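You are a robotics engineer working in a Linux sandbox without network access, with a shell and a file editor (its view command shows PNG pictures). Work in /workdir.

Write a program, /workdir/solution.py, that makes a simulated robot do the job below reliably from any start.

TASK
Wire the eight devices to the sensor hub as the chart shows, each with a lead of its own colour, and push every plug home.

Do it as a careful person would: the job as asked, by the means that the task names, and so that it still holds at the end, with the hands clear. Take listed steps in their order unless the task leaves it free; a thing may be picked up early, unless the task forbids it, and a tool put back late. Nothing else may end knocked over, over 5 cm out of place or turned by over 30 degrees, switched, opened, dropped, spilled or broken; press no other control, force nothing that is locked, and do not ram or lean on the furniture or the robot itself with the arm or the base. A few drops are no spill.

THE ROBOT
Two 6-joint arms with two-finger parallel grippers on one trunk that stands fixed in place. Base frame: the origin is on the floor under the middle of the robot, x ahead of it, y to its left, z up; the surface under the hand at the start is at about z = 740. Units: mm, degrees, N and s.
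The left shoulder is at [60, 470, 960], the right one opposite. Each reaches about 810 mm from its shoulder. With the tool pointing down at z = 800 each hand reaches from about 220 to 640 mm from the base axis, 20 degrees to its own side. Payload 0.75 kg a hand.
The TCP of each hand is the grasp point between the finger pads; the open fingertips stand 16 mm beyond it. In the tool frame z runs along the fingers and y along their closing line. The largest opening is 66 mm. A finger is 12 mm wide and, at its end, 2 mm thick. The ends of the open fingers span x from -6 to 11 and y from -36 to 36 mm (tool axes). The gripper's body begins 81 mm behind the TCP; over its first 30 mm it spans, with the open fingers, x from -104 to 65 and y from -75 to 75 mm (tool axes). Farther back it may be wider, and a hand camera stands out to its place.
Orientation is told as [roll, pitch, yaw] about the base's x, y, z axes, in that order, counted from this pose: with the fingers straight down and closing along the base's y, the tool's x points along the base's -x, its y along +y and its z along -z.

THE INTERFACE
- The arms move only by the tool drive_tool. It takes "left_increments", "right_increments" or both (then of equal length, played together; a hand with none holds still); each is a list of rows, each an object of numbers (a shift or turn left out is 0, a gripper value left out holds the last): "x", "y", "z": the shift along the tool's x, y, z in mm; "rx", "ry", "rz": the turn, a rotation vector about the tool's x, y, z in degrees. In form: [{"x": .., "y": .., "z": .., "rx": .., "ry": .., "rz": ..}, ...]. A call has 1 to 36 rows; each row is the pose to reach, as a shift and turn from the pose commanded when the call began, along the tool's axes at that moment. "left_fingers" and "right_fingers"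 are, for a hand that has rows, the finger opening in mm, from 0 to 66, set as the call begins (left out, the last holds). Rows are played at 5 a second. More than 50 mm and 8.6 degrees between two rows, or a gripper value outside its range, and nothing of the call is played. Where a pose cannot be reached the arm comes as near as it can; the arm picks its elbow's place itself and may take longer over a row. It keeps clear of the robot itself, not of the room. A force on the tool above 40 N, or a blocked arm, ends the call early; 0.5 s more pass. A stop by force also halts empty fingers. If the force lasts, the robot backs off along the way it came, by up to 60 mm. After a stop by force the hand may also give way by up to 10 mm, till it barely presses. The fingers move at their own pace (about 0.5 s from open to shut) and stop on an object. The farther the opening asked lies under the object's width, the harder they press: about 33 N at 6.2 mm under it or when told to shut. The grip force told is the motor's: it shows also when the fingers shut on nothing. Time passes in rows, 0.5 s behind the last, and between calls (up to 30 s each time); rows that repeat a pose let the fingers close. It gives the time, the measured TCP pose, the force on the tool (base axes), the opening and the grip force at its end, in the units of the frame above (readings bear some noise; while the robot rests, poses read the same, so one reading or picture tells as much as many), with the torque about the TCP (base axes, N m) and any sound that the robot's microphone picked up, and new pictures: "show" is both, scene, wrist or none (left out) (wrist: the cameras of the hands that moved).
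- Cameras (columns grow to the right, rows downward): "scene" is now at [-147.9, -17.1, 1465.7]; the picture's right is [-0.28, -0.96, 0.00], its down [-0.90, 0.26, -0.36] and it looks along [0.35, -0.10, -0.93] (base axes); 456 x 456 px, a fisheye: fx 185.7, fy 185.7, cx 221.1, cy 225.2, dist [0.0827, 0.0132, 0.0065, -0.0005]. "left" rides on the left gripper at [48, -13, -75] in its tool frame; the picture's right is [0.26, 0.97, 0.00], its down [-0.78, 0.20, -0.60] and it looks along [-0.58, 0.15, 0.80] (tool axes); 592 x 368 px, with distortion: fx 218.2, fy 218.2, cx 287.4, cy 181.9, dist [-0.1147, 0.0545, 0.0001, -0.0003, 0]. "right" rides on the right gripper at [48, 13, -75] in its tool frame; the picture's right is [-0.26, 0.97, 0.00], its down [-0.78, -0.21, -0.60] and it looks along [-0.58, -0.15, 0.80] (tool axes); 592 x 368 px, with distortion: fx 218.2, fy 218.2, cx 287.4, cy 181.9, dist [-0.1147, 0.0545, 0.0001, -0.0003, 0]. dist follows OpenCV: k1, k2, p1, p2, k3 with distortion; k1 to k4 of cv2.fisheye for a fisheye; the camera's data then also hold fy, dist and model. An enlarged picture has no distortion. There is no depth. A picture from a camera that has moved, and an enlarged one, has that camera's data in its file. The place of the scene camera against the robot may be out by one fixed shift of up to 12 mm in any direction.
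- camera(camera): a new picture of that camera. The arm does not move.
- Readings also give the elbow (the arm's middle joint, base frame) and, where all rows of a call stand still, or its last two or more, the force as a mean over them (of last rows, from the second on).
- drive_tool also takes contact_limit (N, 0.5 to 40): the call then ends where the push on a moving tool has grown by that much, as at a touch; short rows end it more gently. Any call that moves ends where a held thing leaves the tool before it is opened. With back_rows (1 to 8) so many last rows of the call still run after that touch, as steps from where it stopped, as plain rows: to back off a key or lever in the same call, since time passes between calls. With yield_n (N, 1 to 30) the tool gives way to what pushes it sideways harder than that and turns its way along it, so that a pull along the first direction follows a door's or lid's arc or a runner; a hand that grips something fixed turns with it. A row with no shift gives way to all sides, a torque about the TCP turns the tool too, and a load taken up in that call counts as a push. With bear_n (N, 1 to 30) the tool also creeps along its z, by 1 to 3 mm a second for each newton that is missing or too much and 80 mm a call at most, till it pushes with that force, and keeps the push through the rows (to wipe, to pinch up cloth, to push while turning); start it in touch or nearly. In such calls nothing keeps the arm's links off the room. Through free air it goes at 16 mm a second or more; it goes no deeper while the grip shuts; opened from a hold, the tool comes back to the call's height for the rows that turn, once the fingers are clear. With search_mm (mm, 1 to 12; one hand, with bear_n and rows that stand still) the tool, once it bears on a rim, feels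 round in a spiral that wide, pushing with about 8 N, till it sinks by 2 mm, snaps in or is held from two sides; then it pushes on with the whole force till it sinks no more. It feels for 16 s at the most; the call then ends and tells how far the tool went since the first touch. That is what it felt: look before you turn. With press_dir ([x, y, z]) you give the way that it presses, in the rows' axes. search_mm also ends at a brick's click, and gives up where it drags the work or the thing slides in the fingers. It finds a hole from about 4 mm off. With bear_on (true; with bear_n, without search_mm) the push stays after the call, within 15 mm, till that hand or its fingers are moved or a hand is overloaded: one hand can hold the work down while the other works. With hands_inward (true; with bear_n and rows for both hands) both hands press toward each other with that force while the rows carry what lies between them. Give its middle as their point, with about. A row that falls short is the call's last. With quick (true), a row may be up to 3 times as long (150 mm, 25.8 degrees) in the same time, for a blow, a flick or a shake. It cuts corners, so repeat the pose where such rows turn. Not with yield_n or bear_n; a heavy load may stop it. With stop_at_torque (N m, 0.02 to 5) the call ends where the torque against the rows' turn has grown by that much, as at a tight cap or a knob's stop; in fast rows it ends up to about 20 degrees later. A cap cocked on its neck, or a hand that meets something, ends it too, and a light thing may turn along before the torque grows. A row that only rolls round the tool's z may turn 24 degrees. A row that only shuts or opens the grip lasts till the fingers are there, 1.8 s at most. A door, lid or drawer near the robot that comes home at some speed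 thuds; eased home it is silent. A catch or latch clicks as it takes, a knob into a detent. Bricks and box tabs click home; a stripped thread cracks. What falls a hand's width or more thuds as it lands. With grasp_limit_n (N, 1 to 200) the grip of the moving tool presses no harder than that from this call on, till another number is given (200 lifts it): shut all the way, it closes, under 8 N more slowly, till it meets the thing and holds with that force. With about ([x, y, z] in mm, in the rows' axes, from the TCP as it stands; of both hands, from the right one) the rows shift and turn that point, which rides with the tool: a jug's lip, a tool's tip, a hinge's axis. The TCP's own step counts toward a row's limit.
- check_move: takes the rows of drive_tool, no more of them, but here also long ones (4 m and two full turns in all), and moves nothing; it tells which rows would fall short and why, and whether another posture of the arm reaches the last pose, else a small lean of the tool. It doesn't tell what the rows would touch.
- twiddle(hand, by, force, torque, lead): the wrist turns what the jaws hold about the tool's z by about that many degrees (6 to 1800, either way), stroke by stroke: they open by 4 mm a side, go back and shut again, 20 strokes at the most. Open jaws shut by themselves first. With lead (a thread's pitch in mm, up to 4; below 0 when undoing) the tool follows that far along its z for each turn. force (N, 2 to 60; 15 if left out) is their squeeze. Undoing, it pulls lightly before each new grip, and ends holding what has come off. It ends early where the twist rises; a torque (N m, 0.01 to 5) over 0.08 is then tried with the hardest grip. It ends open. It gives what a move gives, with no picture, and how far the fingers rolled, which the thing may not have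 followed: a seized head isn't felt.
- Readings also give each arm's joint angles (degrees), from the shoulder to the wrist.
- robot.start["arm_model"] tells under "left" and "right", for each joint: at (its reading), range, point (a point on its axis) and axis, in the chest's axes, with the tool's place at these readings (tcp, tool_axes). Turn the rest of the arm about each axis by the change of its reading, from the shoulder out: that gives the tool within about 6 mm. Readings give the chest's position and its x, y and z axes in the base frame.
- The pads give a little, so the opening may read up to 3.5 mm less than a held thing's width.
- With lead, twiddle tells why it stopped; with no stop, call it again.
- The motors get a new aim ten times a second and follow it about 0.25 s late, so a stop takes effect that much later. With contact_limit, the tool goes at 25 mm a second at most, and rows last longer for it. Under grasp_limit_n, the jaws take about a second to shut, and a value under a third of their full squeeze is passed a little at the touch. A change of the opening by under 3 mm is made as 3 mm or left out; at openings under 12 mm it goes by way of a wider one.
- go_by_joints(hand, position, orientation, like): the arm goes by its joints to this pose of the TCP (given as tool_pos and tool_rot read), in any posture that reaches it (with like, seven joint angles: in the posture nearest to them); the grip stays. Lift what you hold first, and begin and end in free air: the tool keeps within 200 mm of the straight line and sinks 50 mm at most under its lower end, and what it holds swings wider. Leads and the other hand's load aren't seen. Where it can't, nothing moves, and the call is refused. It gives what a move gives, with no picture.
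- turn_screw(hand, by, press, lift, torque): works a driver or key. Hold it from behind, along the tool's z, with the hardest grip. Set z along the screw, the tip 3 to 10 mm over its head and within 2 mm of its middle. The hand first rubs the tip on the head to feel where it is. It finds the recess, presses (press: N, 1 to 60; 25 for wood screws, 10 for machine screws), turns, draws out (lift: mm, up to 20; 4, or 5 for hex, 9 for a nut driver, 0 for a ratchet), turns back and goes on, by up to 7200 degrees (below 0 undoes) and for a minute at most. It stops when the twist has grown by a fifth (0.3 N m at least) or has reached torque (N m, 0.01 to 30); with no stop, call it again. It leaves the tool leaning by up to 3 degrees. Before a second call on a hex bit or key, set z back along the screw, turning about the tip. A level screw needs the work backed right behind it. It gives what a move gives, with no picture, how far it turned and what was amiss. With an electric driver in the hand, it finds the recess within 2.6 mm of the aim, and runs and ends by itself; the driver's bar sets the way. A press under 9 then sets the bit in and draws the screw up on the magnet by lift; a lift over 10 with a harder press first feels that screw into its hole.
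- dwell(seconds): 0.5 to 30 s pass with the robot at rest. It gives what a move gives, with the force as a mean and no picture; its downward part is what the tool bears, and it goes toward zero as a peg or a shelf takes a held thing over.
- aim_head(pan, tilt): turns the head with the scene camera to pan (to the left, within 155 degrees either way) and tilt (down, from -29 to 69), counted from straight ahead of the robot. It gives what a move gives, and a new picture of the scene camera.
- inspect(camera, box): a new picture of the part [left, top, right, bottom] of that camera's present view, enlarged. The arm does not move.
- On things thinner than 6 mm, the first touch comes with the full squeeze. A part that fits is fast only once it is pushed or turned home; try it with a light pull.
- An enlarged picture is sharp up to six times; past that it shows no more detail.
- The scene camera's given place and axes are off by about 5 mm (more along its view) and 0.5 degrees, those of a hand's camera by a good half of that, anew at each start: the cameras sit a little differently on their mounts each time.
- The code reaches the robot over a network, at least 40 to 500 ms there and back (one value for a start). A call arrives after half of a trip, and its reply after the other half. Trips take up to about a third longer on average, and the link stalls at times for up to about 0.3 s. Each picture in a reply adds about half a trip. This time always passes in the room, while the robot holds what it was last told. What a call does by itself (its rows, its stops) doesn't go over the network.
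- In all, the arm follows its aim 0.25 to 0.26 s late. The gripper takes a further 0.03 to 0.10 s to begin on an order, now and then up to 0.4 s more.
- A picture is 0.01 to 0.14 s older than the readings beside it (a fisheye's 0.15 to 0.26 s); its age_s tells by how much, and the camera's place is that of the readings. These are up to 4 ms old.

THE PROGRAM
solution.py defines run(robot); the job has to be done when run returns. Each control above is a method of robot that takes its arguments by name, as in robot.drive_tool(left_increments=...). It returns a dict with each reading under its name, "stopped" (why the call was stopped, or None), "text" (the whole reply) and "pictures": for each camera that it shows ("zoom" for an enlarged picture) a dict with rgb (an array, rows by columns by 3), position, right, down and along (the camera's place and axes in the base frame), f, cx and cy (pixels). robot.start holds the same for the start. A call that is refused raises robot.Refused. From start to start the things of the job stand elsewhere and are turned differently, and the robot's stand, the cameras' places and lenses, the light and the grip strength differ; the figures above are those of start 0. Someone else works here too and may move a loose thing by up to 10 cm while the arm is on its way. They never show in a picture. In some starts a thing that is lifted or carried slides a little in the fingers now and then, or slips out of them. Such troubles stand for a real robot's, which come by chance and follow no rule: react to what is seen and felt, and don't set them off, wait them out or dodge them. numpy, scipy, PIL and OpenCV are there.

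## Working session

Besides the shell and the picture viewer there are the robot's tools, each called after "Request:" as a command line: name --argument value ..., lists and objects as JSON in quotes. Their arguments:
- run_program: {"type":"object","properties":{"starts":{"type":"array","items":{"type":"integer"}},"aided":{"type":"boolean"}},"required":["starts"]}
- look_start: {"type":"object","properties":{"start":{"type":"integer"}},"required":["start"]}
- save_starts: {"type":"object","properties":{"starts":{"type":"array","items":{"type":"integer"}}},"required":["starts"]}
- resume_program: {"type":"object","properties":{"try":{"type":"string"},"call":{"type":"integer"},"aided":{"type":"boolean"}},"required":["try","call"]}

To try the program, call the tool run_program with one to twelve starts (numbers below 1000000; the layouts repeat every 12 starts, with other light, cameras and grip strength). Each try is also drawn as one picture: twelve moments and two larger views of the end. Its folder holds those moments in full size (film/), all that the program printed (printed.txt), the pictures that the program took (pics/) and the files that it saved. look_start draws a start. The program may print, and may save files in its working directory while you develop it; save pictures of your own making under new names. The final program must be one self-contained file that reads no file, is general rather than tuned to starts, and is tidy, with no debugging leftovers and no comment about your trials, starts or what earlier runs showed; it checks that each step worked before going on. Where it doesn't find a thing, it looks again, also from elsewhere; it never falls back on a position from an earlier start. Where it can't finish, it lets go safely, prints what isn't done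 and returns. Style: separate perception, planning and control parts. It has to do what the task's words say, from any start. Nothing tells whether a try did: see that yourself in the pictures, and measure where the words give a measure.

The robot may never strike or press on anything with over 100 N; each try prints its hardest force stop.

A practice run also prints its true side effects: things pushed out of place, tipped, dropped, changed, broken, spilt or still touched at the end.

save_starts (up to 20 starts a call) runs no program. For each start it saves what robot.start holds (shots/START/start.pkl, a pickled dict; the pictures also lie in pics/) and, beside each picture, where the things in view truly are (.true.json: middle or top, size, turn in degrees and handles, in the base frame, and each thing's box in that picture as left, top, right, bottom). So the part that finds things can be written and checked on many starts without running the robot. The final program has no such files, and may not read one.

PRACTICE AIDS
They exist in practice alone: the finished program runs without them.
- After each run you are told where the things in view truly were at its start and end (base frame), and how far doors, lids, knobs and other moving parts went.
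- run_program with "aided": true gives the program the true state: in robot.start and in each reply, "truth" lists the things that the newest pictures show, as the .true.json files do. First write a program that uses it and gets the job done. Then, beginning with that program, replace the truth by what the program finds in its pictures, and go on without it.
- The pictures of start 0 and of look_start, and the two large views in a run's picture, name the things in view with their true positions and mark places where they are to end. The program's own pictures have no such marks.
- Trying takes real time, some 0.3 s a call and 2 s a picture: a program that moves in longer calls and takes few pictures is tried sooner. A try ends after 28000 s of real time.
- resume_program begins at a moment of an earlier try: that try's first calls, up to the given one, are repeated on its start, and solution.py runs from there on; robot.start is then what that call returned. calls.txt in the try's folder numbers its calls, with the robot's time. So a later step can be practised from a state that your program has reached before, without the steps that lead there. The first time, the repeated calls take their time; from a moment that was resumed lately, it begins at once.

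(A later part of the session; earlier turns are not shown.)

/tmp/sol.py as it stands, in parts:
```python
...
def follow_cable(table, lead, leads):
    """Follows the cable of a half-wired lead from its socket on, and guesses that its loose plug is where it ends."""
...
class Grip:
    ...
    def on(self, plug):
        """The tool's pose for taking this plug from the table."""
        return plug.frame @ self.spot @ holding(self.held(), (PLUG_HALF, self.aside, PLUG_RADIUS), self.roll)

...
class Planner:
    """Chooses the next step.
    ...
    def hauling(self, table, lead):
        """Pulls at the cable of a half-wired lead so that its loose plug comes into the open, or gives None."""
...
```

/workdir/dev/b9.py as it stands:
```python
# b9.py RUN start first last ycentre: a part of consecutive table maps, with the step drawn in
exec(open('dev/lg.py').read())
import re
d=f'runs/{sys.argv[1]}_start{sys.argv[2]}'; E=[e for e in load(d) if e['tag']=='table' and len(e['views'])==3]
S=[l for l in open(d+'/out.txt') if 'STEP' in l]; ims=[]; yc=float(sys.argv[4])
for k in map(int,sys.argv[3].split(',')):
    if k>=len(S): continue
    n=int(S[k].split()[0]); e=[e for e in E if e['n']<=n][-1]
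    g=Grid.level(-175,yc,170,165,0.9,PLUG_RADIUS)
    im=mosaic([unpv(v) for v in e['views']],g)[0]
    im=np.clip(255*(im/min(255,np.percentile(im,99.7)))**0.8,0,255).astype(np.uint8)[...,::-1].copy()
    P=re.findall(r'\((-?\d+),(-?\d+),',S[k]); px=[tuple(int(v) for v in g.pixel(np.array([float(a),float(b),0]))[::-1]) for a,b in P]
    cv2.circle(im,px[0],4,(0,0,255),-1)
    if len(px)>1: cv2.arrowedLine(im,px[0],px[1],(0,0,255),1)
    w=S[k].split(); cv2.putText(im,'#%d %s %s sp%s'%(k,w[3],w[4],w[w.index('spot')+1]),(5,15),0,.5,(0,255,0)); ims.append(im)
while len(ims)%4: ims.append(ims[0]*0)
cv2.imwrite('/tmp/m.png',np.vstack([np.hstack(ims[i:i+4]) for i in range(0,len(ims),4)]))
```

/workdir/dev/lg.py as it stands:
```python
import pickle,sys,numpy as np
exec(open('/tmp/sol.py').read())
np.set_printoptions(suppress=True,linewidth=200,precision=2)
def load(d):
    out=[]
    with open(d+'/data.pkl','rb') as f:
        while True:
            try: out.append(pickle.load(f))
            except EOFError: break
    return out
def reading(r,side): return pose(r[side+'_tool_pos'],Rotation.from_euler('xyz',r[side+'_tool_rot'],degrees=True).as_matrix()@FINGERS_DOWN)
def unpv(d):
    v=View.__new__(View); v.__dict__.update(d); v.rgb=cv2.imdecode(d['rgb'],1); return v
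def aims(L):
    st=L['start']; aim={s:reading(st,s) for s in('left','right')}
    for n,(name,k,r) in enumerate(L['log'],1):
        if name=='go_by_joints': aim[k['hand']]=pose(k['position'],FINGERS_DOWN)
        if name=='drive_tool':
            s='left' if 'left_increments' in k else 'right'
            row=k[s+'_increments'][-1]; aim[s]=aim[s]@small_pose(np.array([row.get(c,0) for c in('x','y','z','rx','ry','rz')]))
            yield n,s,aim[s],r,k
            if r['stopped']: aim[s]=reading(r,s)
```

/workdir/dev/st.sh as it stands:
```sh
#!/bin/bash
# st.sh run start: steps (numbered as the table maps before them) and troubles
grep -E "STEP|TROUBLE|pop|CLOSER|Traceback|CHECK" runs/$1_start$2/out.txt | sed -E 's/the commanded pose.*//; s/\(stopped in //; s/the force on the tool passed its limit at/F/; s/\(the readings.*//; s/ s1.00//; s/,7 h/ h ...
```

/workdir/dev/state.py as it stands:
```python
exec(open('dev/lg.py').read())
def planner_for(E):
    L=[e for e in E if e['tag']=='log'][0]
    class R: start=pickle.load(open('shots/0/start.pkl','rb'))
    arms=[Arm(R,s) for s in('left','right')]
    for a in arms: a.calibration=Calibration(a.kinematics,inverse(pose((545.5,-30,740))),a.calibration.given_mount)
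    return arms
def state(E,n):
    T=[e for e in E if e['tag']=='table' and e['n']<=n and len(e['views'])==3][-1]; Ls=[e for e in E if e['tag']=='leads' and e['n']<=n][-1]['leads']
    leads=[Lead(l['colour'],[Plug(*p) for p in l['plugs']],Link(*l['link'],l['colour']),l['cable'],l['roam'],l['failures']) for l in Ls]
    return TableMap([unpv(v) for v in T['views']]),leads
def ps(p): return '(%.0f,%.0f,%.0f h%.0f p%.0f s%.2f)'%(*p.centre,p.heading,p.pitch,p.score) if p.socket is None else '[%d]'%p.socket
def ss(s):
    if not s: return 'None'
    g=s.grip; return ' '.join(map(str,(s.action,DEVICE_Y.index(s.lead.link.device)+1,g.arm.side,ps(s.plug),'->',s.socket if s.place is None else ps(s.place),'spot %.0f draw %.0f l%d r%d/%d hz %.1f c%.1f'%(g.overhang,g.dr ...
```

```bash
cd /workdir; cat > dev/c3.py <<'E'
# where the second plug is after the first seat
import re,glob,sys
rows=[]
for d in sorted(sum((glob.glob('runs/%s_start*'%r) for r in sys.argv[1:]),[])):
    try: L=open(d+'/out.txt').read().split('\n')
    except Exception: continue
    last=None
    for i,l in enumerate(L):
        if ' leads ' in l: last=l
        m=re.search(r'STEP seat (\d) \w+ \((-?\d+),(-?\d+),\d+ h(-?\d+).*?-> (-?[\d.]+)',l)
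        if m and last:
            k=m.group(1); seg=[s for s in last.split('leads ')[1].split(' | ') if s.startswith(k+':')][0]
            if '[' in seg: continue
            P=[tuple(map(int,p)) for p in re.findall(r'\((-?\d+),(-?\d+),\d+ h(-?\d+)',seg)]
            a=(int(m.group(2)),int(m.group(3))); o=[p for p in P if p[:2]!=a]
            nxt=next((x for x in L[i:] if ' leads ' in x),None)
            if not o or not nxt: continue
            seg2=[s for s in nxt.split('leads ')[1].split(' | ') if s.startswith(k+':')]
            if seg2 and '[' in seg2[0]: rows.append((int(k),d[5:],a,int(m.group(4)),o[0],float(m.group(5)),seg2[0]))
for r in sorted(rows):
    if r[0] in (1,8,2,7): print(*r)
E
python dev/c3.py 024 025 028 | cut -c1-130
```

```text
1 024_start42 (-98, 398) 9 (-100, 426, 0) 90.0 1:[90] (-99,401,7 h70 s0.88)
1 024_start43 (-111, 432) 8 (-108, 454, 0) 90.0 1:[90] (-26,352,7 h50 s0.74)
1 024_start44 (-100, 428) -8 (-104, 455, -13) 90.0 1:[90] (-114,392,7 h72 s0.81)
1 024_start45 (-146, 374) 91 (-172, 376, 79) 90.0 1:[90] (-152,250,7 h-80 s0.57)
1 024_start46 (-104, 398) 9 (-110, 425, 2) 90.0 1:[90] (-114,370,7 h69 s0.79)
1 024_start47 (-126, 404) 49 (-147, 419, 40) 90.0 1:[90] (-136,380,7 h80 s0.84)
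1 024_start48 (-94, 407) 10 (-90, 454, 9) 90.0 1:[90] (-88,380,7 h69 s0.84)
1 024_start49 (-108, 395) -2 (-108, 413, -10) 90.0 1:(-110,383,7 h70 s0.88) [90]
1 024_start50 (-108, 414) 9 (-100, 444, 1) 90.0 1:[90] (-99,374,7 h68 s0.82)
1 024_start51 (-90, 452) -8 (-96, 474, -17) 90.0 1:[90] (-100,364,7 h61 s0.83)
1 024_start52 (-226, 224) -51 (-154, 272, -51) 90.0 1:(-134,274,7 h43 s0.71) [90]
1 024_start53 (-96, 413) 11 (-92, 440, 0) 90.0 1:[90] (-88,382,7 h69 s0.84)
1 025_start54 (-100, 437) 9 (-105, 455, 1) 90.0 1:[90] (-81,388,7 h70 s0.85)
1 025_start55 (-100, 432) 9 (-102, 454, 1) 90.0 1:[90] (-26,318,7 h42 s0.73)
1 025_start56 (-87, 414) 0 (-90, 455, -2) 90.0 1:[90] (-81,371,7 h60 s0.89)
1 025_start57 (-96, 378) 80 (-129, 389, 71) 90.0 1:[90] (-136,330,7 h78 s0.80)
1 025_start58 (-114, 440) 9 (-114, 458, 0) 90.0 1:[90] (-114,458,7 h0 s0.00) ?
1 025_start59 (-152, 402) 79 (-123, 402, 82) 90.0 1:[90] (-134,317,7 h89 s0.82)
1 025_start60 (-94, 408) 1 (-88, 446, 0) 90.0 1:[90] (-60,376,7 h61 s0.89)
1 025_start61 (-98, 402) -1 (-102, 452, 0) 90.0 1:[90] (-84,335,7 h59 s0.87)
1 025_start62 (-88, 412) 9 (-84, 446, 0) 90.0 1:[90] (-78,377,7 h62 s0.82)
1 025_start63 (-96, 412) -20 (-92, 450, -21) 90.0 1:(-38,366,7 h60 s0.72) [90]
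1 025_start64 (-93, 412) 8 (-88, 446, 0) 90.0 1:[90] (-114,366,7 h69 s0.84)
1 025_start65 (-99, 412) 9 (-94, 449, 1) 90.0 1:[90] (-100,384,7 h70 s0.88)
1 028_start66 (-98, 407) 11 (-104, 446, 10) 90.0 1:(-80,390,7 h70 s0.88) [90]
1 028_start67 (-96, 412) 1 (-99, 458, 0) 90.0 1:[90] (-26,347,7 h51 s0.70)
1 028_start68 (-93, 425) -8 (-96, 455, -11) 90.0 1:[90] (-58,384,7 h61 s0.82)
1 028_start69 (-74, 431) 8 (-74, 450, -1) 90.0 1:(-28,324,7 h42 s0.74) [90]
1 028_start70 (-108, 436) 9 (-106, 455, 1) 90.0 1:[90] (-106,455,7 h1 s0.00) ?
1 028_start72 (-99, 412) 10 (-98, 444, 9) 90.0 1:[90] (-56,378,7 h61 s0.84)
1 028_start73 (-93, 401) -2 (-98, 454, 0) 90.0 1:[90] (-60,382,7 h61 s0.87)
1 028_start74 (-96, 440) 11 (-94, 472, 9) 90.0 1:[90] (-110,360,7 h61 s0.83)
1 028_start75 (-93, 407) -21 (-87, 458, -18) 90.0 1:(-52,372,7 h60 s0.89) [90]
1 028_start76 (-84, 434) 10 (-93, 452, 2) 90.0 1:[90] (-66,378,7 h61 s0.86)
1 028_start77 (-99, 413) 8 (-92, 454, 3) 90.0 1:[90] (-27,322,7 h42 s0.72)
2 024_start42 (-106, 323) 0 (-94, 359, -1) 18.0 2:(-30,224,7 h40 s0.86) [18]
2 024_start43 (-93, 326) 9 (-84, 353, 0) 18.0 2:[18] (-66,322,7 h62 s0.81)
2 024_start44 (-104, 341) 19 (-110, 394, 19) 18.0 2:[18] (-111,329,7 h70 s0.80)
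2 024_start45 (-100, 323) -1 (-86, 366, -1) 18.0 2:(-66,344,7 h61 s0.85) [18]
2 024_start46 (-105, 335) 18 (-114, 360, 10) 18.0 2:[18] (-122,322,7 h70 s0.77)
2 024_start47 (-117, 312) -31 (-99, 374, -30) 18.0 2:(-51,341,7 h60 s0.78) [18]
2 024_start48 (-99, 326) 9 (-92, 364, 9) 18.0 2:[18] (-78,318,7 h59 s0.75)
2 024_start49 (-108, 328) 9 (-102, 360, 8) 18.0 2:(-87,316,7 h60 s0.83) [18]
2 024_start50 (-63, 347) 70 (-134, 372, 72) 18.0 2:(-144,323,7 h69 s0.76) [18]
2 024_start51 (-112, 348) 18 (-112, 368, 18) 18.0 2:[18] (-128,322,7 h70 s0.79)
2 024_start52 (-116, 320) -38 (-74, 428, -11) 18.0 2:[18] (-128,341,7 h70 s0.55)
2 024_start53 (-94, 323) 0 (-87, 365, 0) 18.0 2:(-66,336,7 h60 s0.85) [18]
2 025_start54 (-116, 338) 1 (-123, 358, 1) 18.0 2:(-104,306,7 h61 s0.83) [18]
2 025_start55 (-80, 347) 10 (-81, 371, 1) 18.0 2:[18] (-56,329,7 h62 s0.80)
2 025_start56 (-78, 328) 10 (-75, 364, 9) 18.0 2:[18] (-63,328,7 h60 s0.77)
2 025_start57 (-105, 332) 1 (-94, 354, -1) 18.0 2:(-62,350,7 h62 s0.81) [18]
2 025_start58 (-78, 326) 0 (-75, 372, 9) 18.0 2:[18] (-82,296,7 h52 s0.82)
2 025_start59 (-104, 322) -2 (-92, 358, -9) 18.0 2:(-81,362,7 h63 s0.54) [18]
2 025_start60 (-82, 346) 10 (-86, 365, 9) 18.0 2:[18] (-90,344,7 h70 s0.80)
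2 025_start61 (-102, 328) 9 (-98, 358, 0) 18.0 2:[18] (-87,305,7 h60 s0.84)
2 025_start62 (-93, 353) 79 (-135, 364, 63) 18.0 2:(-134,342,7 h81 s0.80) [18]
2 025_start63 (-90, 316) -2 (-99, 371, -1) 18.0 2:[18] (-74,328,7 h60 s0.84)
2 025_start64 (-105, 318) 0 (-99, 359, -1) 18.0 2:[18] (-96,304,7 h60 s0.82)
2 025_start65 (-80, 323) 9 (-80, 362, 9) 18.0 2:[18] (-68,316,7 h60 s0.83)
2 028_start66 (-117, 324) 11 (-112, 356, 8) 18.0 2:[18] (-92,300,7 h60 s0.85)
2 028_start67 (-86, 322) 9 (-72, 359, 9) 18.0 2:[18] (-63,317,7 h51 s0.78)
2 028_start68 (-78, 326) 9 (-70, 354, -1) 18.0 2:[18] (-56,299,7 h51 s0.85)
2 028_start69 (-114, 329) -1 (-111, 372, -2) 18.0 2:(-93,316,7 h62 s0.80) [18]
2 028_start70 (-90, 382) 8 (-90, 324, 2) 18.0 2:(-34,102,7 h31 s0.75) [18]
2 028_start72 (-68, 340) 10 (-75, 362, 1) 18.0 2:(-100,308,7 h60 s0.84) [18]
2 028_start73 (-106, 329) 10 (-100, 368, 9) 18.0 2:(-82,334,7 h61 s0.85) [18]
2 028_start74 (-68, 330) 39 (-80, 352, 29) 18.0 2:(-93,330,7 h69 s0.80) [18]
2 028_start75 (-86, 336) 1 (-100, 358, -7) 18.0 2:(-93,324,7 h62 s0.79) [18]
2 028_start76 (-110, 314) -1 (-104, 353, -1) 18.0 2:[18] (-26,336,7 h62 s0.81)
2 028_start77 (-81, 335) 0 (-84, 372, -2) 18.0 2:[18] (-63,329,7 h60 s0.87)
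7 024_start42 (-68, -330) -2 (-57, -402, -20) -54.0 7:[-54] (-92,-326,7 h-59 s0.78)
7 024_start43 (-104, -310) -9 (-98, -342, 0) -54.0 7:[-54] (-75,-314,7 h-42 s0.76)
7 024_start44 (-102, -312) 0 (-105, -356, 0) -54.0 7:[-54] (-108,-337,7 h-60 s0.83)
7 024_start45 (-96, -324) -9 (-105, -343, -8) -54.0 7:[-54] (-36,-200,7 h-21 s0.58)
7 024_start46 (-108, -307) 9 (-94, -326, 13) -54.0 7:(-106,-322,7 h-51 s0.83) [-54]
7 024_start47 (-92, -320) -1 (-102, -343, 2) -54.0 7:[-54] (-63,-325,7 h-52 s0.76)
7 024_start48 (-94, -322) 0 (-100, -348, 2) -54.0 7:[-54] (-110,-326,7 h-51 s0.84)
7 024_start49 (-98, -308) -9 (-92, -358, -8) -54.0 7:[-54] (-72,-337,7 h-50 s0.87)
7 024_start50 (-123, -313) 12 (-108, -349, 13) -54.0 7:(-34,-355,7 h-51 s0.87) [-54]
7 024_start51 (-108, -391) -27 (-160, -458, -40) -54.0 7:(-150,-398,7 h-70 s0.60) [-54]
7 024_start52 (-90, -310) -8 (-82, -337, -9) -54.0 7:[-54] (-64,-320,7 h-50 s0.88)
7 024_start53 (-118, -355) -60 (-98, -343, -50) -335.0 7:[-335] (-138,-122,7 h91 s0.72)
7 025_start54 (-88, -328) -18 (-96, -362, -9) -54.0 7:(-114,-362,7 h-69 s0.66) [-54]
7 025_start55 (-118, -322) -7 (-112, -379, -7) -54.0 7:[-54] (-93,-338,7 h-60 s0.78)
7 025_start56 (-93, -324) 1 (-81, -364, 1) -54.0 7:[-54] (-86,-331,7 h-51 s0.78)
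7 025_start57 (-104, -332) 0 (-108, -360, 2) -54.0 7:[-54] (-112,-338,7 h-61 s0.84)
7 025_start58 (-117, -324) 2 (-98, -355, 10) -54.0 7:(-72,-320,7 h-49 s0.86) [-54]
7 025_start59 (-80, -326) 0 (-80, -361, 1) -54.0 7:(-50,-319,7 h-51 s0.87) [-54]
7 025_start60 (-88, -334) -2 (-96, -370, 1) -54.0 7:[-54] (-66,-325,7 h-49 s0.80)
7 025_start61 (-87, -325) -8 (-80, -358, 0) -54.0 7:[-54] (-51,-324,7 h-59 s0.82)
7 025_start62 (-102, -344) 0 (-100, -366, 10) -54.0 7:(-69,-384,7 h-61 s0.83) [-54]
7 025_start63 (-138, -350) -61 (-152, -368, -43) -54.0 7:[-54] (-148,-355,7 h-81 s0.83)
7 025_start64 (-93, -324) 1 (-94, -362, 2) -54.0 7:[-54] (-66,-318,7 h-49 s0.80)
7 025_start65 (-112, -384) -71 (-135, -384, -61) -54.0 7:(-123,-378,7 h-78 s0.78) [-54]
7 028_start66 (-126, -352) -9 (-130, -372, 0) -54.0 7:[-54] (-92,-326,7 h-51 s0.81)
7 028_start67 (-124, -325) -10 (-118, -360, -9) -54.0 7:[-54] (-102,-328,7 h-51 s0.82)
7 028_start68 (-84, -324) -9 (-80, -367, -9) -54.0 7:(-64,-337,7 h-50 s0.84) [-54]
7 028_start69 (-69, -334) -9 (-69, -356, 0) -54.0 7:[-54] (-48,-324,7 h-41 s0.83)
7 028_start70 (-110, -320) 10 (-96, -361, 11) -54.0 7:(-70,-325,7 h-48 s0.84) [-54]
7 028_start71 (-88, -344) -8 (-90, -362, -2) -54.0 7:(-54,-340,7 h-52 s0.77) [-54]
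7 028_start72 (-92, -325) -7 (-82, -360, 0) -54.0 7:[-54] (-64,-330,7 h-49 s0.80)
7 028_start73 (-99, -328) -8 (-99, -356, 1) -54.0 7:[-54] (-104,-336,7 h-59 s0.78)
7 028_start74 (-116, -326) 0 (-108, -374, -1) -54.0 7:(-76,-378,7 h-60 s0.87) [-54]
7 028_start75 (-108, -328) -9 (-108, -356, 1) -54.0 7:[-54] (-112,-338,7 h-61 s0.83)
7 028_start76 (-68, -340) -7 (-69, -374, 0) -54.0 7:[-54] (-57,-318,7 h-42 s0.82)
7 028_start77 (-81, -325) -8 (-74, -362, 1) -54.0 7:(-51,-325,7 h-41 s0.83) [-54]
8 024_start42 (-105, -404) -11 (-100, -428, -9) -90.0 8:(-76,-394,7 h-61 s0.81) [-90]
8 024_start43 (-102, -410) -9 (-104, -430, -1) -90.0 8:(-70,-394,7 h-60 s0.89) [-90]
8 024_start44 (-94, -386) 1 (-102, -408, 10) -90.0 8:[-90] (-63,-384,7 h-59 s0.87)
8 024_start45 (-110, -404) -8 (-114, -433, 0) -90.0 8:(-70,-326,7 h-48 s0.81) [-90]
8 024_start46 (-106, -460) 2 (-105, -478, 10) -90.0 8:(-236,-396,7 h-101 s0.82) [-90]
8 024_start47 (-88, -382) 0 (-90, -438, -1) -90.0 8:[-90] (-68,-384,7 h-51 s0.80)
8 024_start48 (-116, -388) -1 (-106, -427, 1) -90.0 8:(-75,-394,7 h-60 s0.89) [-90]
8 024_start49 (-88, -397) -9 (-98, -438, -8) -90.0 8:[-90] (-66,-400,7 h-60 s0.89)
8 024_start50 (-129, -426) -81 (-156, -426, -79) -90.0 8:(-118,-360,7 h-90 s0.84) [-90]
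8 024_start51 (-136, -310) -59 (-158, -314, -69) -90.0 8:(-162,-258,7 h-91 s0.87) [-90]
8 024_start52 (-110, -397) -1 (-114, -434, -1) -90.0 8:(-75,-392,7 h-60 s0.90) [-90]
8 024_start53 (-111, -397) -10 (-105, -426, -8) -90.0 8:(-111,-414,7 h-50 s0.92) [-90]
8 025_start54 (-51, -396) -9 (-78, -451, -30) -90.0 8:[-90] (-114,-352,7 h-60 s0.89)
8 025_start55 (-78, -416) -1 (-87, -456, 1) -90.0 8:[-90] (-64,-396,7 h-61 s0.81)
8 025_start56 (-90, -409) 1 (-94, -439, 8) -90.0 8:[-90] (-56,-391,7 h-60 s0.90)
8 025_start57 (-92, -409) -9 (-88, -450, 1) -90.0 8:(-92,-404,7 h-70 s0.88) [-90]
8 025_start58 (-90, -408) 10 (-87, -476, -2) -90.0 8:(-124,-360,7 h-60 s0.89) [-90]
8 025_start59 (-69, -422) -9 (-68, -442, -1) -90.0 8:[-90] (-110,-334,7 h-60 s0.84)
8 025_start60 (-129, -410) -9 (-130, -445, -2) -90.0 8:(-128,-418,7 h-80 s0.87) [-90]
8 025_start61 (-92, -397) 1 (-98, -456, 1) -90.0 8:[-90] (-78,-404,7 h-70 s0.88)
8 025_start62 (-96, -420) -73 (-117, -424, -69) -90.0 8:(-118,-382,7 h-71 s0.81) [-90]
8 025_start63 (-86, -400) 1 (-90, -452, 1) -90.0 8:[-90] (-68,-409,7 h-69 s0.85)
8 025_start64 (-96, -426) -3 (-100, -450, 1) -90.0 8:(-114,-420,7 h-78 s0.81) [-90]
8 025_start65 (-82, -421) -8 (-88, -451, 1) -90.0 8:(-78,-390,7 h-60 s0.89) [-90]
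8 028_start66 (-100, -438) -10 (-105, -456, -9) -90.0 8:(-74,-398,7 h-69 s0.84) [-90]
8 028_start67 (-94, -410) -10 (-88, -442, 0) -90.0 8:[-90] (-64,-400,7 h-61 s0.84)
8 028_start68 (-88, -402) 2 (-87, -458, 0) -90.0 8:[-90] (-64,-391,7 h-60 s0.88)
8 028_start69 (-94, -406) -1 (-99, -457, 0) -90.0 8:(-66,-406,7 h-62 s0.83) [-90]
8 028_start70 (-88, -462) 1 (-86, -480, 8) -90.0 8:(-177,-344,7 h-81 s0.89) [-90]
8 028_start71 (-87, -402) 1 (-87, -452, 0) -90.0 8:[-90] (-62,-402,7 h-61 s0.88)
8 028_start72 (-108, -408) 0 (-116, -454, 1) -90.0 8:(-80,-409,7 h-68 s0.82) [-90]
8 028_start73 (-81, -408) 1 (-87, -456, 1) -90.0 8:[-90] (-80,-378,7 h-60 s0.88)
8 028_start74 (-102, -416) -79 (-158, -430, -72) -90.0 8:(-156,-386,7 h-88 s0.81) [-90]
8 028_start75 (-88, -406) 0 (-87, -448, 8) -90.0 8:[-90] (-69,-392,7 h-60 s0.89)
8 028_start76 (-96, -433) -11 (-100, -457, -8) -90.0 8:(-76,-394,7 h-61 s0.84) [-90]
8 028_start77 (-105, -416) 0 (-111, -439, 8) -90.0 8:(-116,-414,7 h-71 s0.87) [-90]
```

```bash
cd /workdir; ls shots | tr '\n' ' '; ls shots/10 shots/10/pics; python - <<'E'
import json,glob
for s in (10,11,0):
    for f in glob.glob(f'shots/{s}/pics/*scene*.true.json'):
        T=json.load(open(f)); T=T if isinstance(T,list) else T.get('things',T)
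        for t in T:
            if 'plug' in t['name'] or 'lead' in t['name']: print(s,{k:v for k,v in t.items() if k!='box'})
E
```

```text
0 1 10 11 2 3 4 5 6 7 8 9 shots/10:
pics
start.pkl

shots/10/pics:
000_left.json
000_left.png
000_left.true.json
000_right.json
000_right.png
000_right.true.json
000_scene.json
000_scene.png
000_scene.true.json
10 {'name': 'yellow lead', 'centre': [349.0, 358.0, 745.0], 'corners': [[449.0, 351.0, 747.0], [439.0, 377.0, 746.0], [265.0, 371.0, 742.0], [264.0, 344.0, 742.0]], 'top_z': 750.0}
10 {'name': 'yellow plug', 'centre': [463.0, 386.0, 748.0], 'size': [15.0, 15.0, 55.0], 'yaw': 112.0, 'tilt': 94, 'foot_top_z': [738.0, 759.0]}
10 {'name': 'yellow plug', 'centre': [474.0, 348.0, 747.0], 'size': [15.0, 15.0, 55.0], 'yaw': 83.0, 'tilt': 91, 'foot_top_z': [739.0, 756.0]}
10 {'name': 'grey lead', 'centre': [362.0, 276.0, 743.0], 'corners': [[464.0, 257.0, 747.0], [291.0, 324.0, 742.0], [275.0, 291.0, 742.0], [447.0, 221.0, 747.0]], 'top_z': 747.0}
10 {'name': 'grey plug', 'centre': [488.0, 248.0, 747.0], 'size': [15.0, 15.0, 55.0], 'yaw': -110.0, 'tilt': 91, 'foot_top_z': [739.0, 755.0]}
10 {'name': 'grey plug', 'centre': [471.0, 213.0, 747.0], 'size': [15.0, 15.0, 55.0], 'yaw': -110.0, 'tilt': 91, 'foot_top_z': [740.0, 755.0]}
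10 {'name': 'yellow lead', 'centre': [288.0, 130.0, 743.0], 'corners': [[392.0, 142.0, 747.0], [203.0, 157.0, 742.0], [201.0, 127.0, 742.0], [387.0, 96.0, 747.0]], 'top_z': 747.0}
10 {'name': 'yellow plug', 'centre': [417.0, 139.0, 747.0], 'size': [15.0, 15.0, 55.0], 'yaw': -96.0, 'tilt': 91, 'foot_top_z': [739.0, 755.0]}
10 {'name': 'yellow plug', 'centre': [413.0, 94.0, 747.0], 'size': [15.0, 15.0, 55.0], 'yaw': -96.0, 'tilt': 91, 'foot_top_z': [740.0, 755.0]}
10 {'name': 'grey lead', 'centre': [303.0, 61.0, 743.0], 'corners': [[404.0, 53.0, 747.0], [224.0, 97.0, 742.0], [221.0, 66.0, 742.0], [390.0, 9.0, 747.0]], 'top_z': 747.0}
10 {'name': 'grey plug', 'centre': [428.0, 45.0, 747.0], 'size': [15.0, 15.0, 55.0], 'yaw': -108.0, 'tilt': 91, 'foot_top_z': [739.0, 755.0]}
10 {'name': 'grey plug', 'centre': [414.0, 1.0, 747.0], 'size': [15.0, 15.0, 55.0], 'yaw': -108.0, 'tilt': 91, 'foot_top_z': [740.0, 755.0]}
10 {'name': 'grey lead', 'centre': [271.0, -98.0, 743.0], 'corners': [[374.0, -107.0, 747.0], [368.0, -62.0, 747.0], [185.0, -93.0, 742.0], [189.0, -129.0, 742.0]], 'top_z': 747.0}
10 {'name': 'grey plug', 'centre': [393.0, -58.0, 747.0], 'size': [15.0, 15.0, 55.0], 'yaw': -82.0, 'tilt': 91, 'foot_top_z': [739.0, 755.0]}
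10 {'name': 'grey plug', 'centre': [399.0, -104.0, 747.0], 'size': [15.0, 15.0, 55.0], 'yaw': -82.0, 'tilt': 91, 'foot_top_z': [740.0, 755.0]}
10 {'name': 'yellow lead', 'centre': [369.0, -162.0, 743.0], 'corners': [[472.0, -179.0, 747.0], [469.0, -133.0, 747.0], [280.0, -149.0, 742.0], [283.0, -179.0, 742.0]], 'top_z': 747.0}
11 {'name': 'yellow lead', 'centre': [367.0, 347.0, 758.0], 'corners': [[463.0, 376.0, 747.0], [439.0, 406.0, 747.0], [287.0, 310.0, 777.0], [288.0, 305.0, 767.0]], 'top_z': 788.0}
11 {'name': 'yellow plug', 'centre': [457.0, 423.0, 747.0], 'size': [15.0, 15.0, 55.0], 'yaw': 133.0, 'tilt': 91, 'foot_top_z': [737.0, 758.0]}
11 {'name': 'yellow plug', 'centre': [488.0, 381.0, 747.0], 'size': [15.0, 15.0, 55.0], 'yaw': 103.0, 'tilt': 90, 'foot_top_z': [737.0, 758.0]}
11 {'name': 'grey lead', 'centre': [349.0, 299.0, 755.0], 'corners': [[445.0, 262.0, 747.0], [267.0, 344.0, 760.0], [267.0, 342.0, 766.0], [424.0, 237.0, 747.0]], 'top_z': 785.0}
11 {'name': 'grey plug', 'centre': [469.0, 254.0, 747.0], 'size': [15.0, 15.0, 55.0], 'yaw': 68.0, 'tilt': 91, 'foot_top_z': [738.0, 757.0]}
11 {'name': 'grey plug', 'centre': [445.0, 222.0, 747.0], 'size': [15.0, 15.0, 55.0], 'yaw': 51.0, 'tilt': 91, 'foot_top_z': [738.0, 756.0]}
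11 {'name': 'yellow lead', 'centre': [349.0, 157.0, 743.0], 'corners': [[452.0, 142.0, 747.0], [273.0, 205.0, 742.0], [264.0, 176.0, 742.0], [436.0, 99.0, 747.0]], 'top_z': 747.0}
11 {'name': 'yellow plug', 'centre': [476.0, 133.0, 747.0], 'size': [15.0, 15.0, 55.0], 'yaw': -111.0, 'tilt': 91, 'foot_top_z': [739.0, 755.0]}
11 {'name': 'yellow plug', 'centre': [460.0, 90.0, 747.0], 'size': [15.0, 15.0, 55.0], 'yaw': -111.0, 'tilt': 91, 'foot_top_z': [740.0, 755.0]}
11 {'name': 'grey lead', 'centre': [304.0, 26.0, 743.0], 'corners': [[405.0, 31.0, 747.0], [225.0, 55.0, 742.0], [221.0, 21.0, 742.0], [397.0, -14.0, 747.0]], 'top_z': 747.0}
11 {'name': 'grey plug', 'centre': [422.0, -19.0, 747.0], 'size': [15.0, 15.0, 55.0], 'yaw': -100.0, 'tilt': 91, 'foot_top_z': [740.0, 755.0]}
11 {'name': 'grey lead', 'centre': [302.0, -138.0, 743.0], 'corners': [[413.0, -117.0, 747.0], [372.0, -78.0, 747.0], [221.0, -162.0, 742.0], [240.0, -198.0, 742.0]], 'top_z': 747.0}
11 {'name': 'grey plug', 'centre': [396.0, -71.0, 747.0], 'size': [15.0, 15.0, 55.0], 'yaw': -74.0, 'tilt': 91, 'foot_top_z': [740.0, 755.0]}
11 {'name': 'grey plug', 'centre': [437.0, -110.0, 747.0], 'size': [15.0, 15.0, 55.0], 'yaw': -74.0, 'tilt': 91, 'foot_top_z': [740.0, 755.0]}
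11 {'name': 'yellow lead', 'centre': [327.0, -153.0, 748.0], 'corners': [[424.0, -154.0, 747.0], [242.0, -128.0, 746.0], [237.0, -154.0, 747.0], [427.0, -180.0, 747.0]], 'top_z': 752.0}
11 {'name': 'yellow plug', 'centre': [450.0, -151.0, 748.0], 'size': [15.0, 15.0, 55.0], 'yaw': 97.0, 'tilt': 93, 'foot_top_z': [739.0, 757.0]}
0 {'name': 'yellow lead', 'centre': [328.0, 282.0, 743.0], 'corners': [[428.0, 295.0, 747.0], [412.0, 338.0, 747.0], [243.0, 268.0, 742.0], [255.0, 239.0, 742.0]], 'top_z': 747.0}
0 {'name': 'yellow plug', 'centre': [436.0, 346.0, 747.0], 'size': [15.0, 15.0, 55.0], 'yaw': -70.0, 'tilt': 91, 'foot_top_z': [739.0, 755.0]}
0 {'name': 'yellow plug', 'centre': [452.0, 303.0, 747.0], 'size': [15.0, 15.0, 55.0], 'yaw': -70.0, 'tilt': 91, 'foot_top_z': [740.0, 755.0]}
0 {'name': 'grey lead', 'centre': [332.0, 206.0, 743.0], 'corners': [[435.0, 201.0, 747.0], [427.0, 246.0, 747.0], [246.0, 209.0, 742.0], [252.0, 172.0, 742.0]], 'top_z': 747.0}
0 {'name': 'grey plug', 'centre': [452.0, 251.0, 747.0], 'size': [15.0, 15.0, 55.0], 'yaw': -80.0, 'tilt': 91, 'foot_top_z': [739.0, 755.0]}
0 {'name': 'grey plug', 'centre': [460.0, 206.0, 747.0], 'size': [15.0, 15.0, 55.0], 'yaw': -80.0, 'tilt': 91, 'foot_top_z': [740.0, 755.0]}
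0 {'name': 'yellow lead', 'centre': [291.0, 91.0, 743.0], 'corners': [[395.0, 85.0, 747.0], [388.0, 130.0, 747.0], [202.0, 94.0, 742.0], [208.0, 65.0, 742.0]], 'top_z': 747.0}
0 {'name': 'yellow plug', 'centre': [413.0, 134.0, 747.0], 'size': [15.0, 15.0, 55.0], 'yaw': -81.0, 'tilt': 91, 'foot_top_z': [739.0, 755.0]}
0 {'name': 'yellow plug', 'centre': [421.0, 89.0, 747.0], 'size': [15.0, 15.0, 55.0], 'yaw': -81.0, 'tilt': 91, 'foot_top_z': [740.0, 755.0]}
0 {'name': 'grey lead', 'centre': [371.0, 56.0, 744.0], 'corners': [[471.0, 40.0, 747.0], [300.0, 101.0, 743.0], [289.0, 68.0, 746.0], [454.0, -1.0, 747.0]], 'top_z': 747.0}
0 {'name': 'grey lead', 'centre': [292.0, -121.0, 743.0], 'corners': [[395.0, -116.0, 747.0], [384.0, -75.0, 747.0], [206.0, -126.0, 742.0], [209.0, -159.0, 742.0]], 'top_z': 747.0}
0 {'name': 'grey plug', 'centre': [408.0, -67.0, 747.0], 'size': [15.0, 15.0, 55.0], 'yaw': -73.0, 'tilt': 91, 'foot_top_z': [739.0, 755.0]}
0 {'name': 'grey plug', 'centre': [420.0, -111.0, 747.0], 'size': [15.0, 15.0, 55.0], 'yaw': -80.0, 'tilt': 91, 'foot_top_z': [740.0, 755.0]}
0 {'name': 'yellow lead', 'centre': [339.0, -184.0, 743.0], 'corners': [[440.0, -199.0, 747.0], [441.0, -154.0, 747.0], [252.0, -170.0, 742.0], [259.0, -206.0, 742.0]], 'top_z': 747.0}
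0 {'name': 'yellow plug', 'centre': [467.0, -152.0, 747.0], 'size': [15.0, 15.0, 55.0], 'yaw': -85.0, 'tilt': 91, 'foot_top_z': [739.0, 755.0]}
0 {'name': 'yellow plug', 'centre': [465.0, -197.0, 747.0], 'size': [15.0, 15.0, 55.0], 'yaw': -86.0, 'tilt': 91, 'foot_top_z': [740.0, 755.0]}
```

```bash
cd /workdir; sed -n '/^779 /,/^794 /p' runs/028_start70/out.txt | cut -c1-200 | head -30; python - <<'E'
exec(open('dev/state.py').read())
E=load('runs/028_start70'); L=[e for e in E if e['tag']=='log'][0]['log']
print([ (n+1,r.get('left_gripper_width')) for n,(a,k,r) in enumerate(L) if 779<=n<=790])
T,Ls=state(E,779); l=[l for l in Ls if l.link.device==405][0]
follow_cable(T,l,Ls); print(l.cable[::5,:2].round().tolist())
P=Planner(planner_for(E),Ls); s=P.hauling(T,l); print(ss(s),s.grip.on(s.plug))
ims=[unpv(v).rgb for e in E if e['tag']=='table' and 769<e['n']<780 for v in e['views']]
print([i.shape for i in ims])
cv2.imwrite('/tmp/m.png',np.vstack([np.hstack([cv2.resize(i,(700,400)) for i in ims[k:k+2]]) for k in (0,2)])[...,::-1])
E
```

```text
779 1206s leads 1:[90] (-106,455,7 h1 s0.00) ? | 8:(-86,-480,7 h8 s0.76) (-88,-462,7 h1 s0.82)
779 1206s STEP haul 1 left (-454,207,7 h159 s0.00) -> (-263,362,7 h159 s1.00) spot -183 draw 0 lean 0 roll 0/0 hazard 0.0 cost 8.6
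780 1214s     move [-284.28  142.07   74.  ] miss [-0.38 -0.19 -2.37] F [ 0.5 -1.   3.8] trim [-0.06  0.01 -0.54] j4 49
781 1216s     move [-284.28  142.07   36.  ] miss [ 0.08 -0.35 -0.87] F [0.9 0.  3.5] trim [-0.05  0.14 -0.63] j4 43
782 1217s     move [-284.28  142.07   28.  ] miss [-0.22  0.1   0.93] F [-3.7  6.3  3.4] trim [-0.05  0.14 -0.63] j4 42
783 1218s     move [-284.28  142.07   24.  ] miss [-0.63  1.23  0.26] F [-3.6  4.9  4.6] trim [-0.05  0.14 -0.63] j4 41
784 1219s     move [-284.28  142.07   20.  ] miss [-0.5   1.15  0.36] F [-1.8  4.2  3.3] trim [-0.05  0.14 -0.63] j4 41
785 1220s     move [-284.28  142.07   16.  ] miss [-0.64  1.07  0.07] F [-2.5  3.9  3.4] trim [-0.05  0.14 -0.63] j4 40
786 1221s     move [-284.28  142.07   14.  ] miss [-0.41  1.37 -1.22] F [-3.8  5.3  7.6] trim [-0.05  0.14 -0.63] j4 40
787 1222s TROUBLE the fingers missed a plug
790 1226s     move [-283.05  140.86   85.54] miss [-0.18  2.27  0.02] F [ 0.8  0.9 -6.1] trim [-0.05  0.14 -0.63] j4 51
794 1229s leads 1:[90] (-454,207,7 h159 s0.00) ? | 8:(-86,-480,7 h8 s0.76) (-88,-462,7 h1 s0.82)
[(780, 22.3), (781, 22.3), (782, 22.3), (783, 22.3), (784, 22.3), (785, 22.3), (786, 22.4), (787, 0.1), (788, 0.1), (789, 22.3), (790, 22.3), (791, 22.3)]
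[[-19.0, 95.0], [-38.0, 96.0], [-58.0, 101.0], [-77.0, 106.0], [-97.0, 107.0], [-117.0, 109.0], [-136.0, 113.0], [-156.0, 116.0], [-176.0, 112.0], [-195.0, 108.0], [-215.0, 109.0], [-234.0, 114.0], [-252.0, 123.0], [-269.0, 134.0], [-287.0, 143.0], [-305.0, 150.0], [-324.0, 157.0], [-343.0, 164.0], [-361.0, 172.0], [-380.0, 179.0], [-399.0, 186.0], [-417.0, 193.0]]
haul 1 left (-454,207,7 h159 p-0 s0.00) -> (-263,362,7 h159 p-0 s1.00) spot 183 draw 0 l0 r0/0 hz 0.0 c8.6 [[  -0.93    0.37    0.   -284.28]
 [   0.37    0.93    0.    142.07]
 [   0.      0.     -1.     16.  ]
 [   0.      0.      0.      1.  ]]
[(373, 592, 3), (373, 592, 3), (373, 592, 3), (373, 592, 3)]
```

View /tmp/m.png

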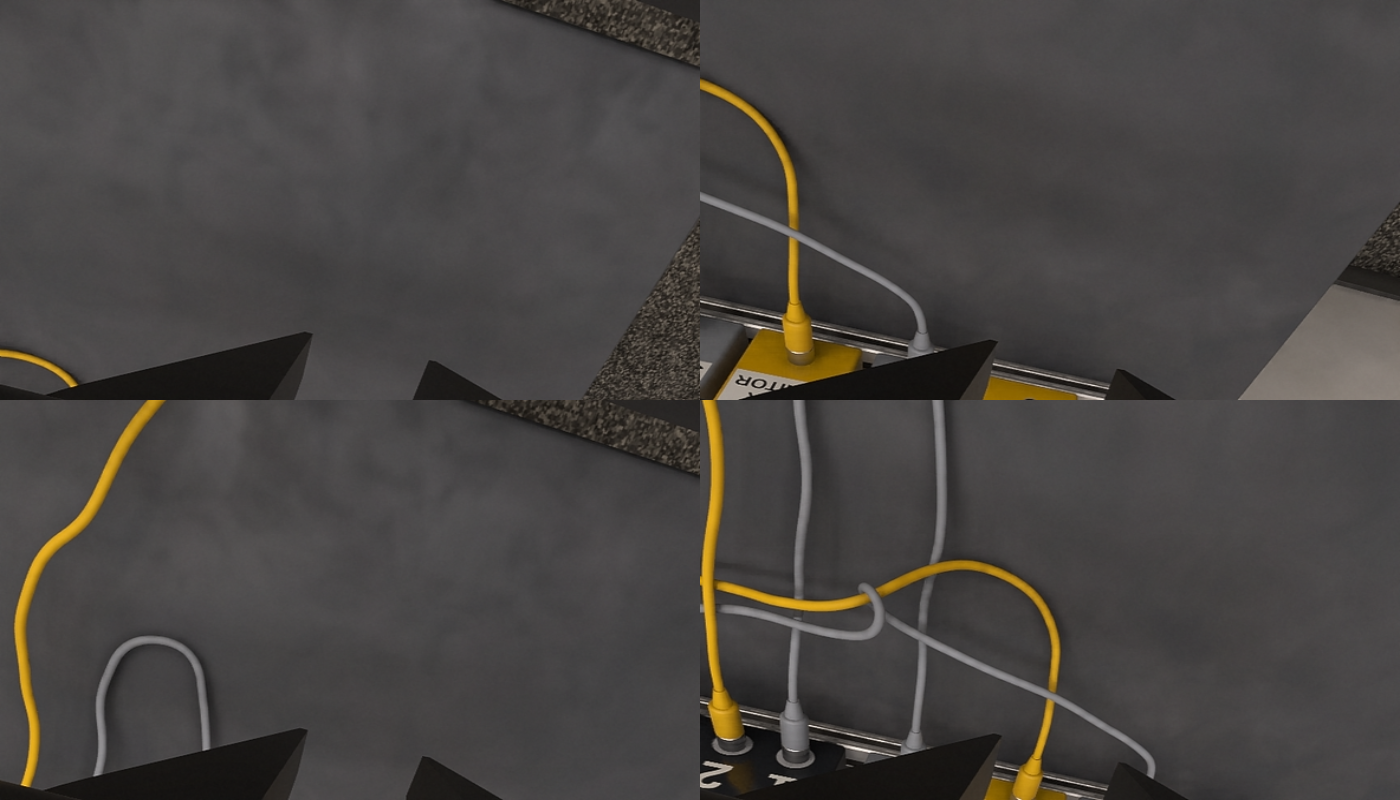

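```bash
cd /workdir; ls -d runs/*start{10,22,34,46,58,70,11,23,35,47,59,71} 2>/dev/null | tr '\n' ' '; echo; for a in "024 46" "025 58"; do echo $a; bash dev/st.sh $a | grep -E "^#[0-9]+ [0-9]+ [a-z]+ [12] " | head -12 | cut -c1-110; done; python dev/b9.py 024 46 0,1,2,3,4,5,6,7 330; cp /tmp/m.png /tmp/m1.png; python dev/b9.py 025 58 0,1,2,3 330; python - <<'E'
import cv2,numpy as np
cv2.imwrite('/tmp/m.png',np.vstack([cv2.imread('/tmp/m1.png'),cv2.imread('/tmp/m.png')]))
E
```

```text
runs/004_start10 runs/004_start11 runs/017_start22 runs/017_start23 runs/019_start34 runs/019_start35 runs/020_start46 runs/020_start47 runs/021_start46 runs/021_start47 runs/022_start46 runs/022_start47 runs/023_start46 runs/023_start47 runs/024_start46 runs/024_start47 runs/025_start58 runs/025_start59 runs/026_start59 runs/027_start58 runs/027_start59 runs/028_start70 runs/028_start71 runs/029_start58 
024 46
#0 48 lay 1 L(-69,378 h-9 s0.79) -> (-70,460 h16) l18 r0/0 hz 0.0 c0.9
#1 65 drag 1 L(-39,468 h21 s0.83) -> (-115,377 h-10) spot -175 draw 0 l0 r0/0 hz 0.0 c0.0
#2 82 drag 2 L(-58,257 h-23 s0.70) -> (-100,371 h16) spot -174 draw 0 l0 r0/0 hz 0.0 c0.0
#3 99 lay 2 L(-98,294 h-20 s0.80) -> (-100,368 h12) l10 r0/0 hz 0.0 c0.3
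#4 117 lay 2 L(-88,251 h-11 s0.83) -> (-90,324 h13) l10 r0/0 hz 0.0 c0.2
#5 135 drag 2 L(-82,365 h10 s0.78) -> (-118,373 h13) spot -174 draw 0 l0 r0/0 hz 0.0 c0.0
#33 721 seat 2 L(-105,335 h18 s0.77) -> 18.0 l28 r0/-29 hz 0.0 c1.9
#34 747 seat 2 L(-122,322 h70 s0.77) -> 335.0 l25 r0/0 hz 0.0 c0.0
#35 773 seat 1 L(-104,398 h9 s0.86) -> 90.0 l28 r0/-8 hz 0.0 c0.8
#36 799 seat 1 L(-114,370 h69 s0.79) -> 405.0 l25 r0/0 hz 0.0 c0.0
025 58
#0 48 lay 1 L(-70,378 h-8 s0.81) -> (-80,460 h16) l18 r0/0 hz 0.0 c0.9
#1 66 drag 1 L(-57,472 h21 s0.82) -> (-121,395 h-18) spot -174 draw 0 l0 r0/0 hz 0.0 c0.0
#2 84 drag 2 L(-58,257 h-23 s0.71) -> (-93,402 h16) spot -174 draw 0 l0 r0/0 hz 0.0 c0.0
#3 101 lay 2 L(-96,281 h-21 s0.72) -> (-80,368 h3) l18 r0/0 hz 0.0 c0.7
#4 121 lay 2 L(-90,262 h-20 s0.84) -> (-80,324 h2) l18 r0/0 hz 0.0 c0.6
#25 592 seat 2 L(-78,326 h0 s0.80) -> 18.0 l25 r0/-29 hz 0.0 c2.1
#26 617 seat 2 L(-82,296 h52 s0.82) -> 335.0 l25 r0/0 hz 0.0 c0.0
#27 642 seat 1 L(-114,440 h9 s0.82) -> 90.0 l16 r0/-23 hz 1.4 c3.6
#28 673 lay 1 L(-62,239 h-158 s0.57) -> (-120,404 h50) spot 11 draw 0 l0 r8/0 hz 2.1 c10.0
```

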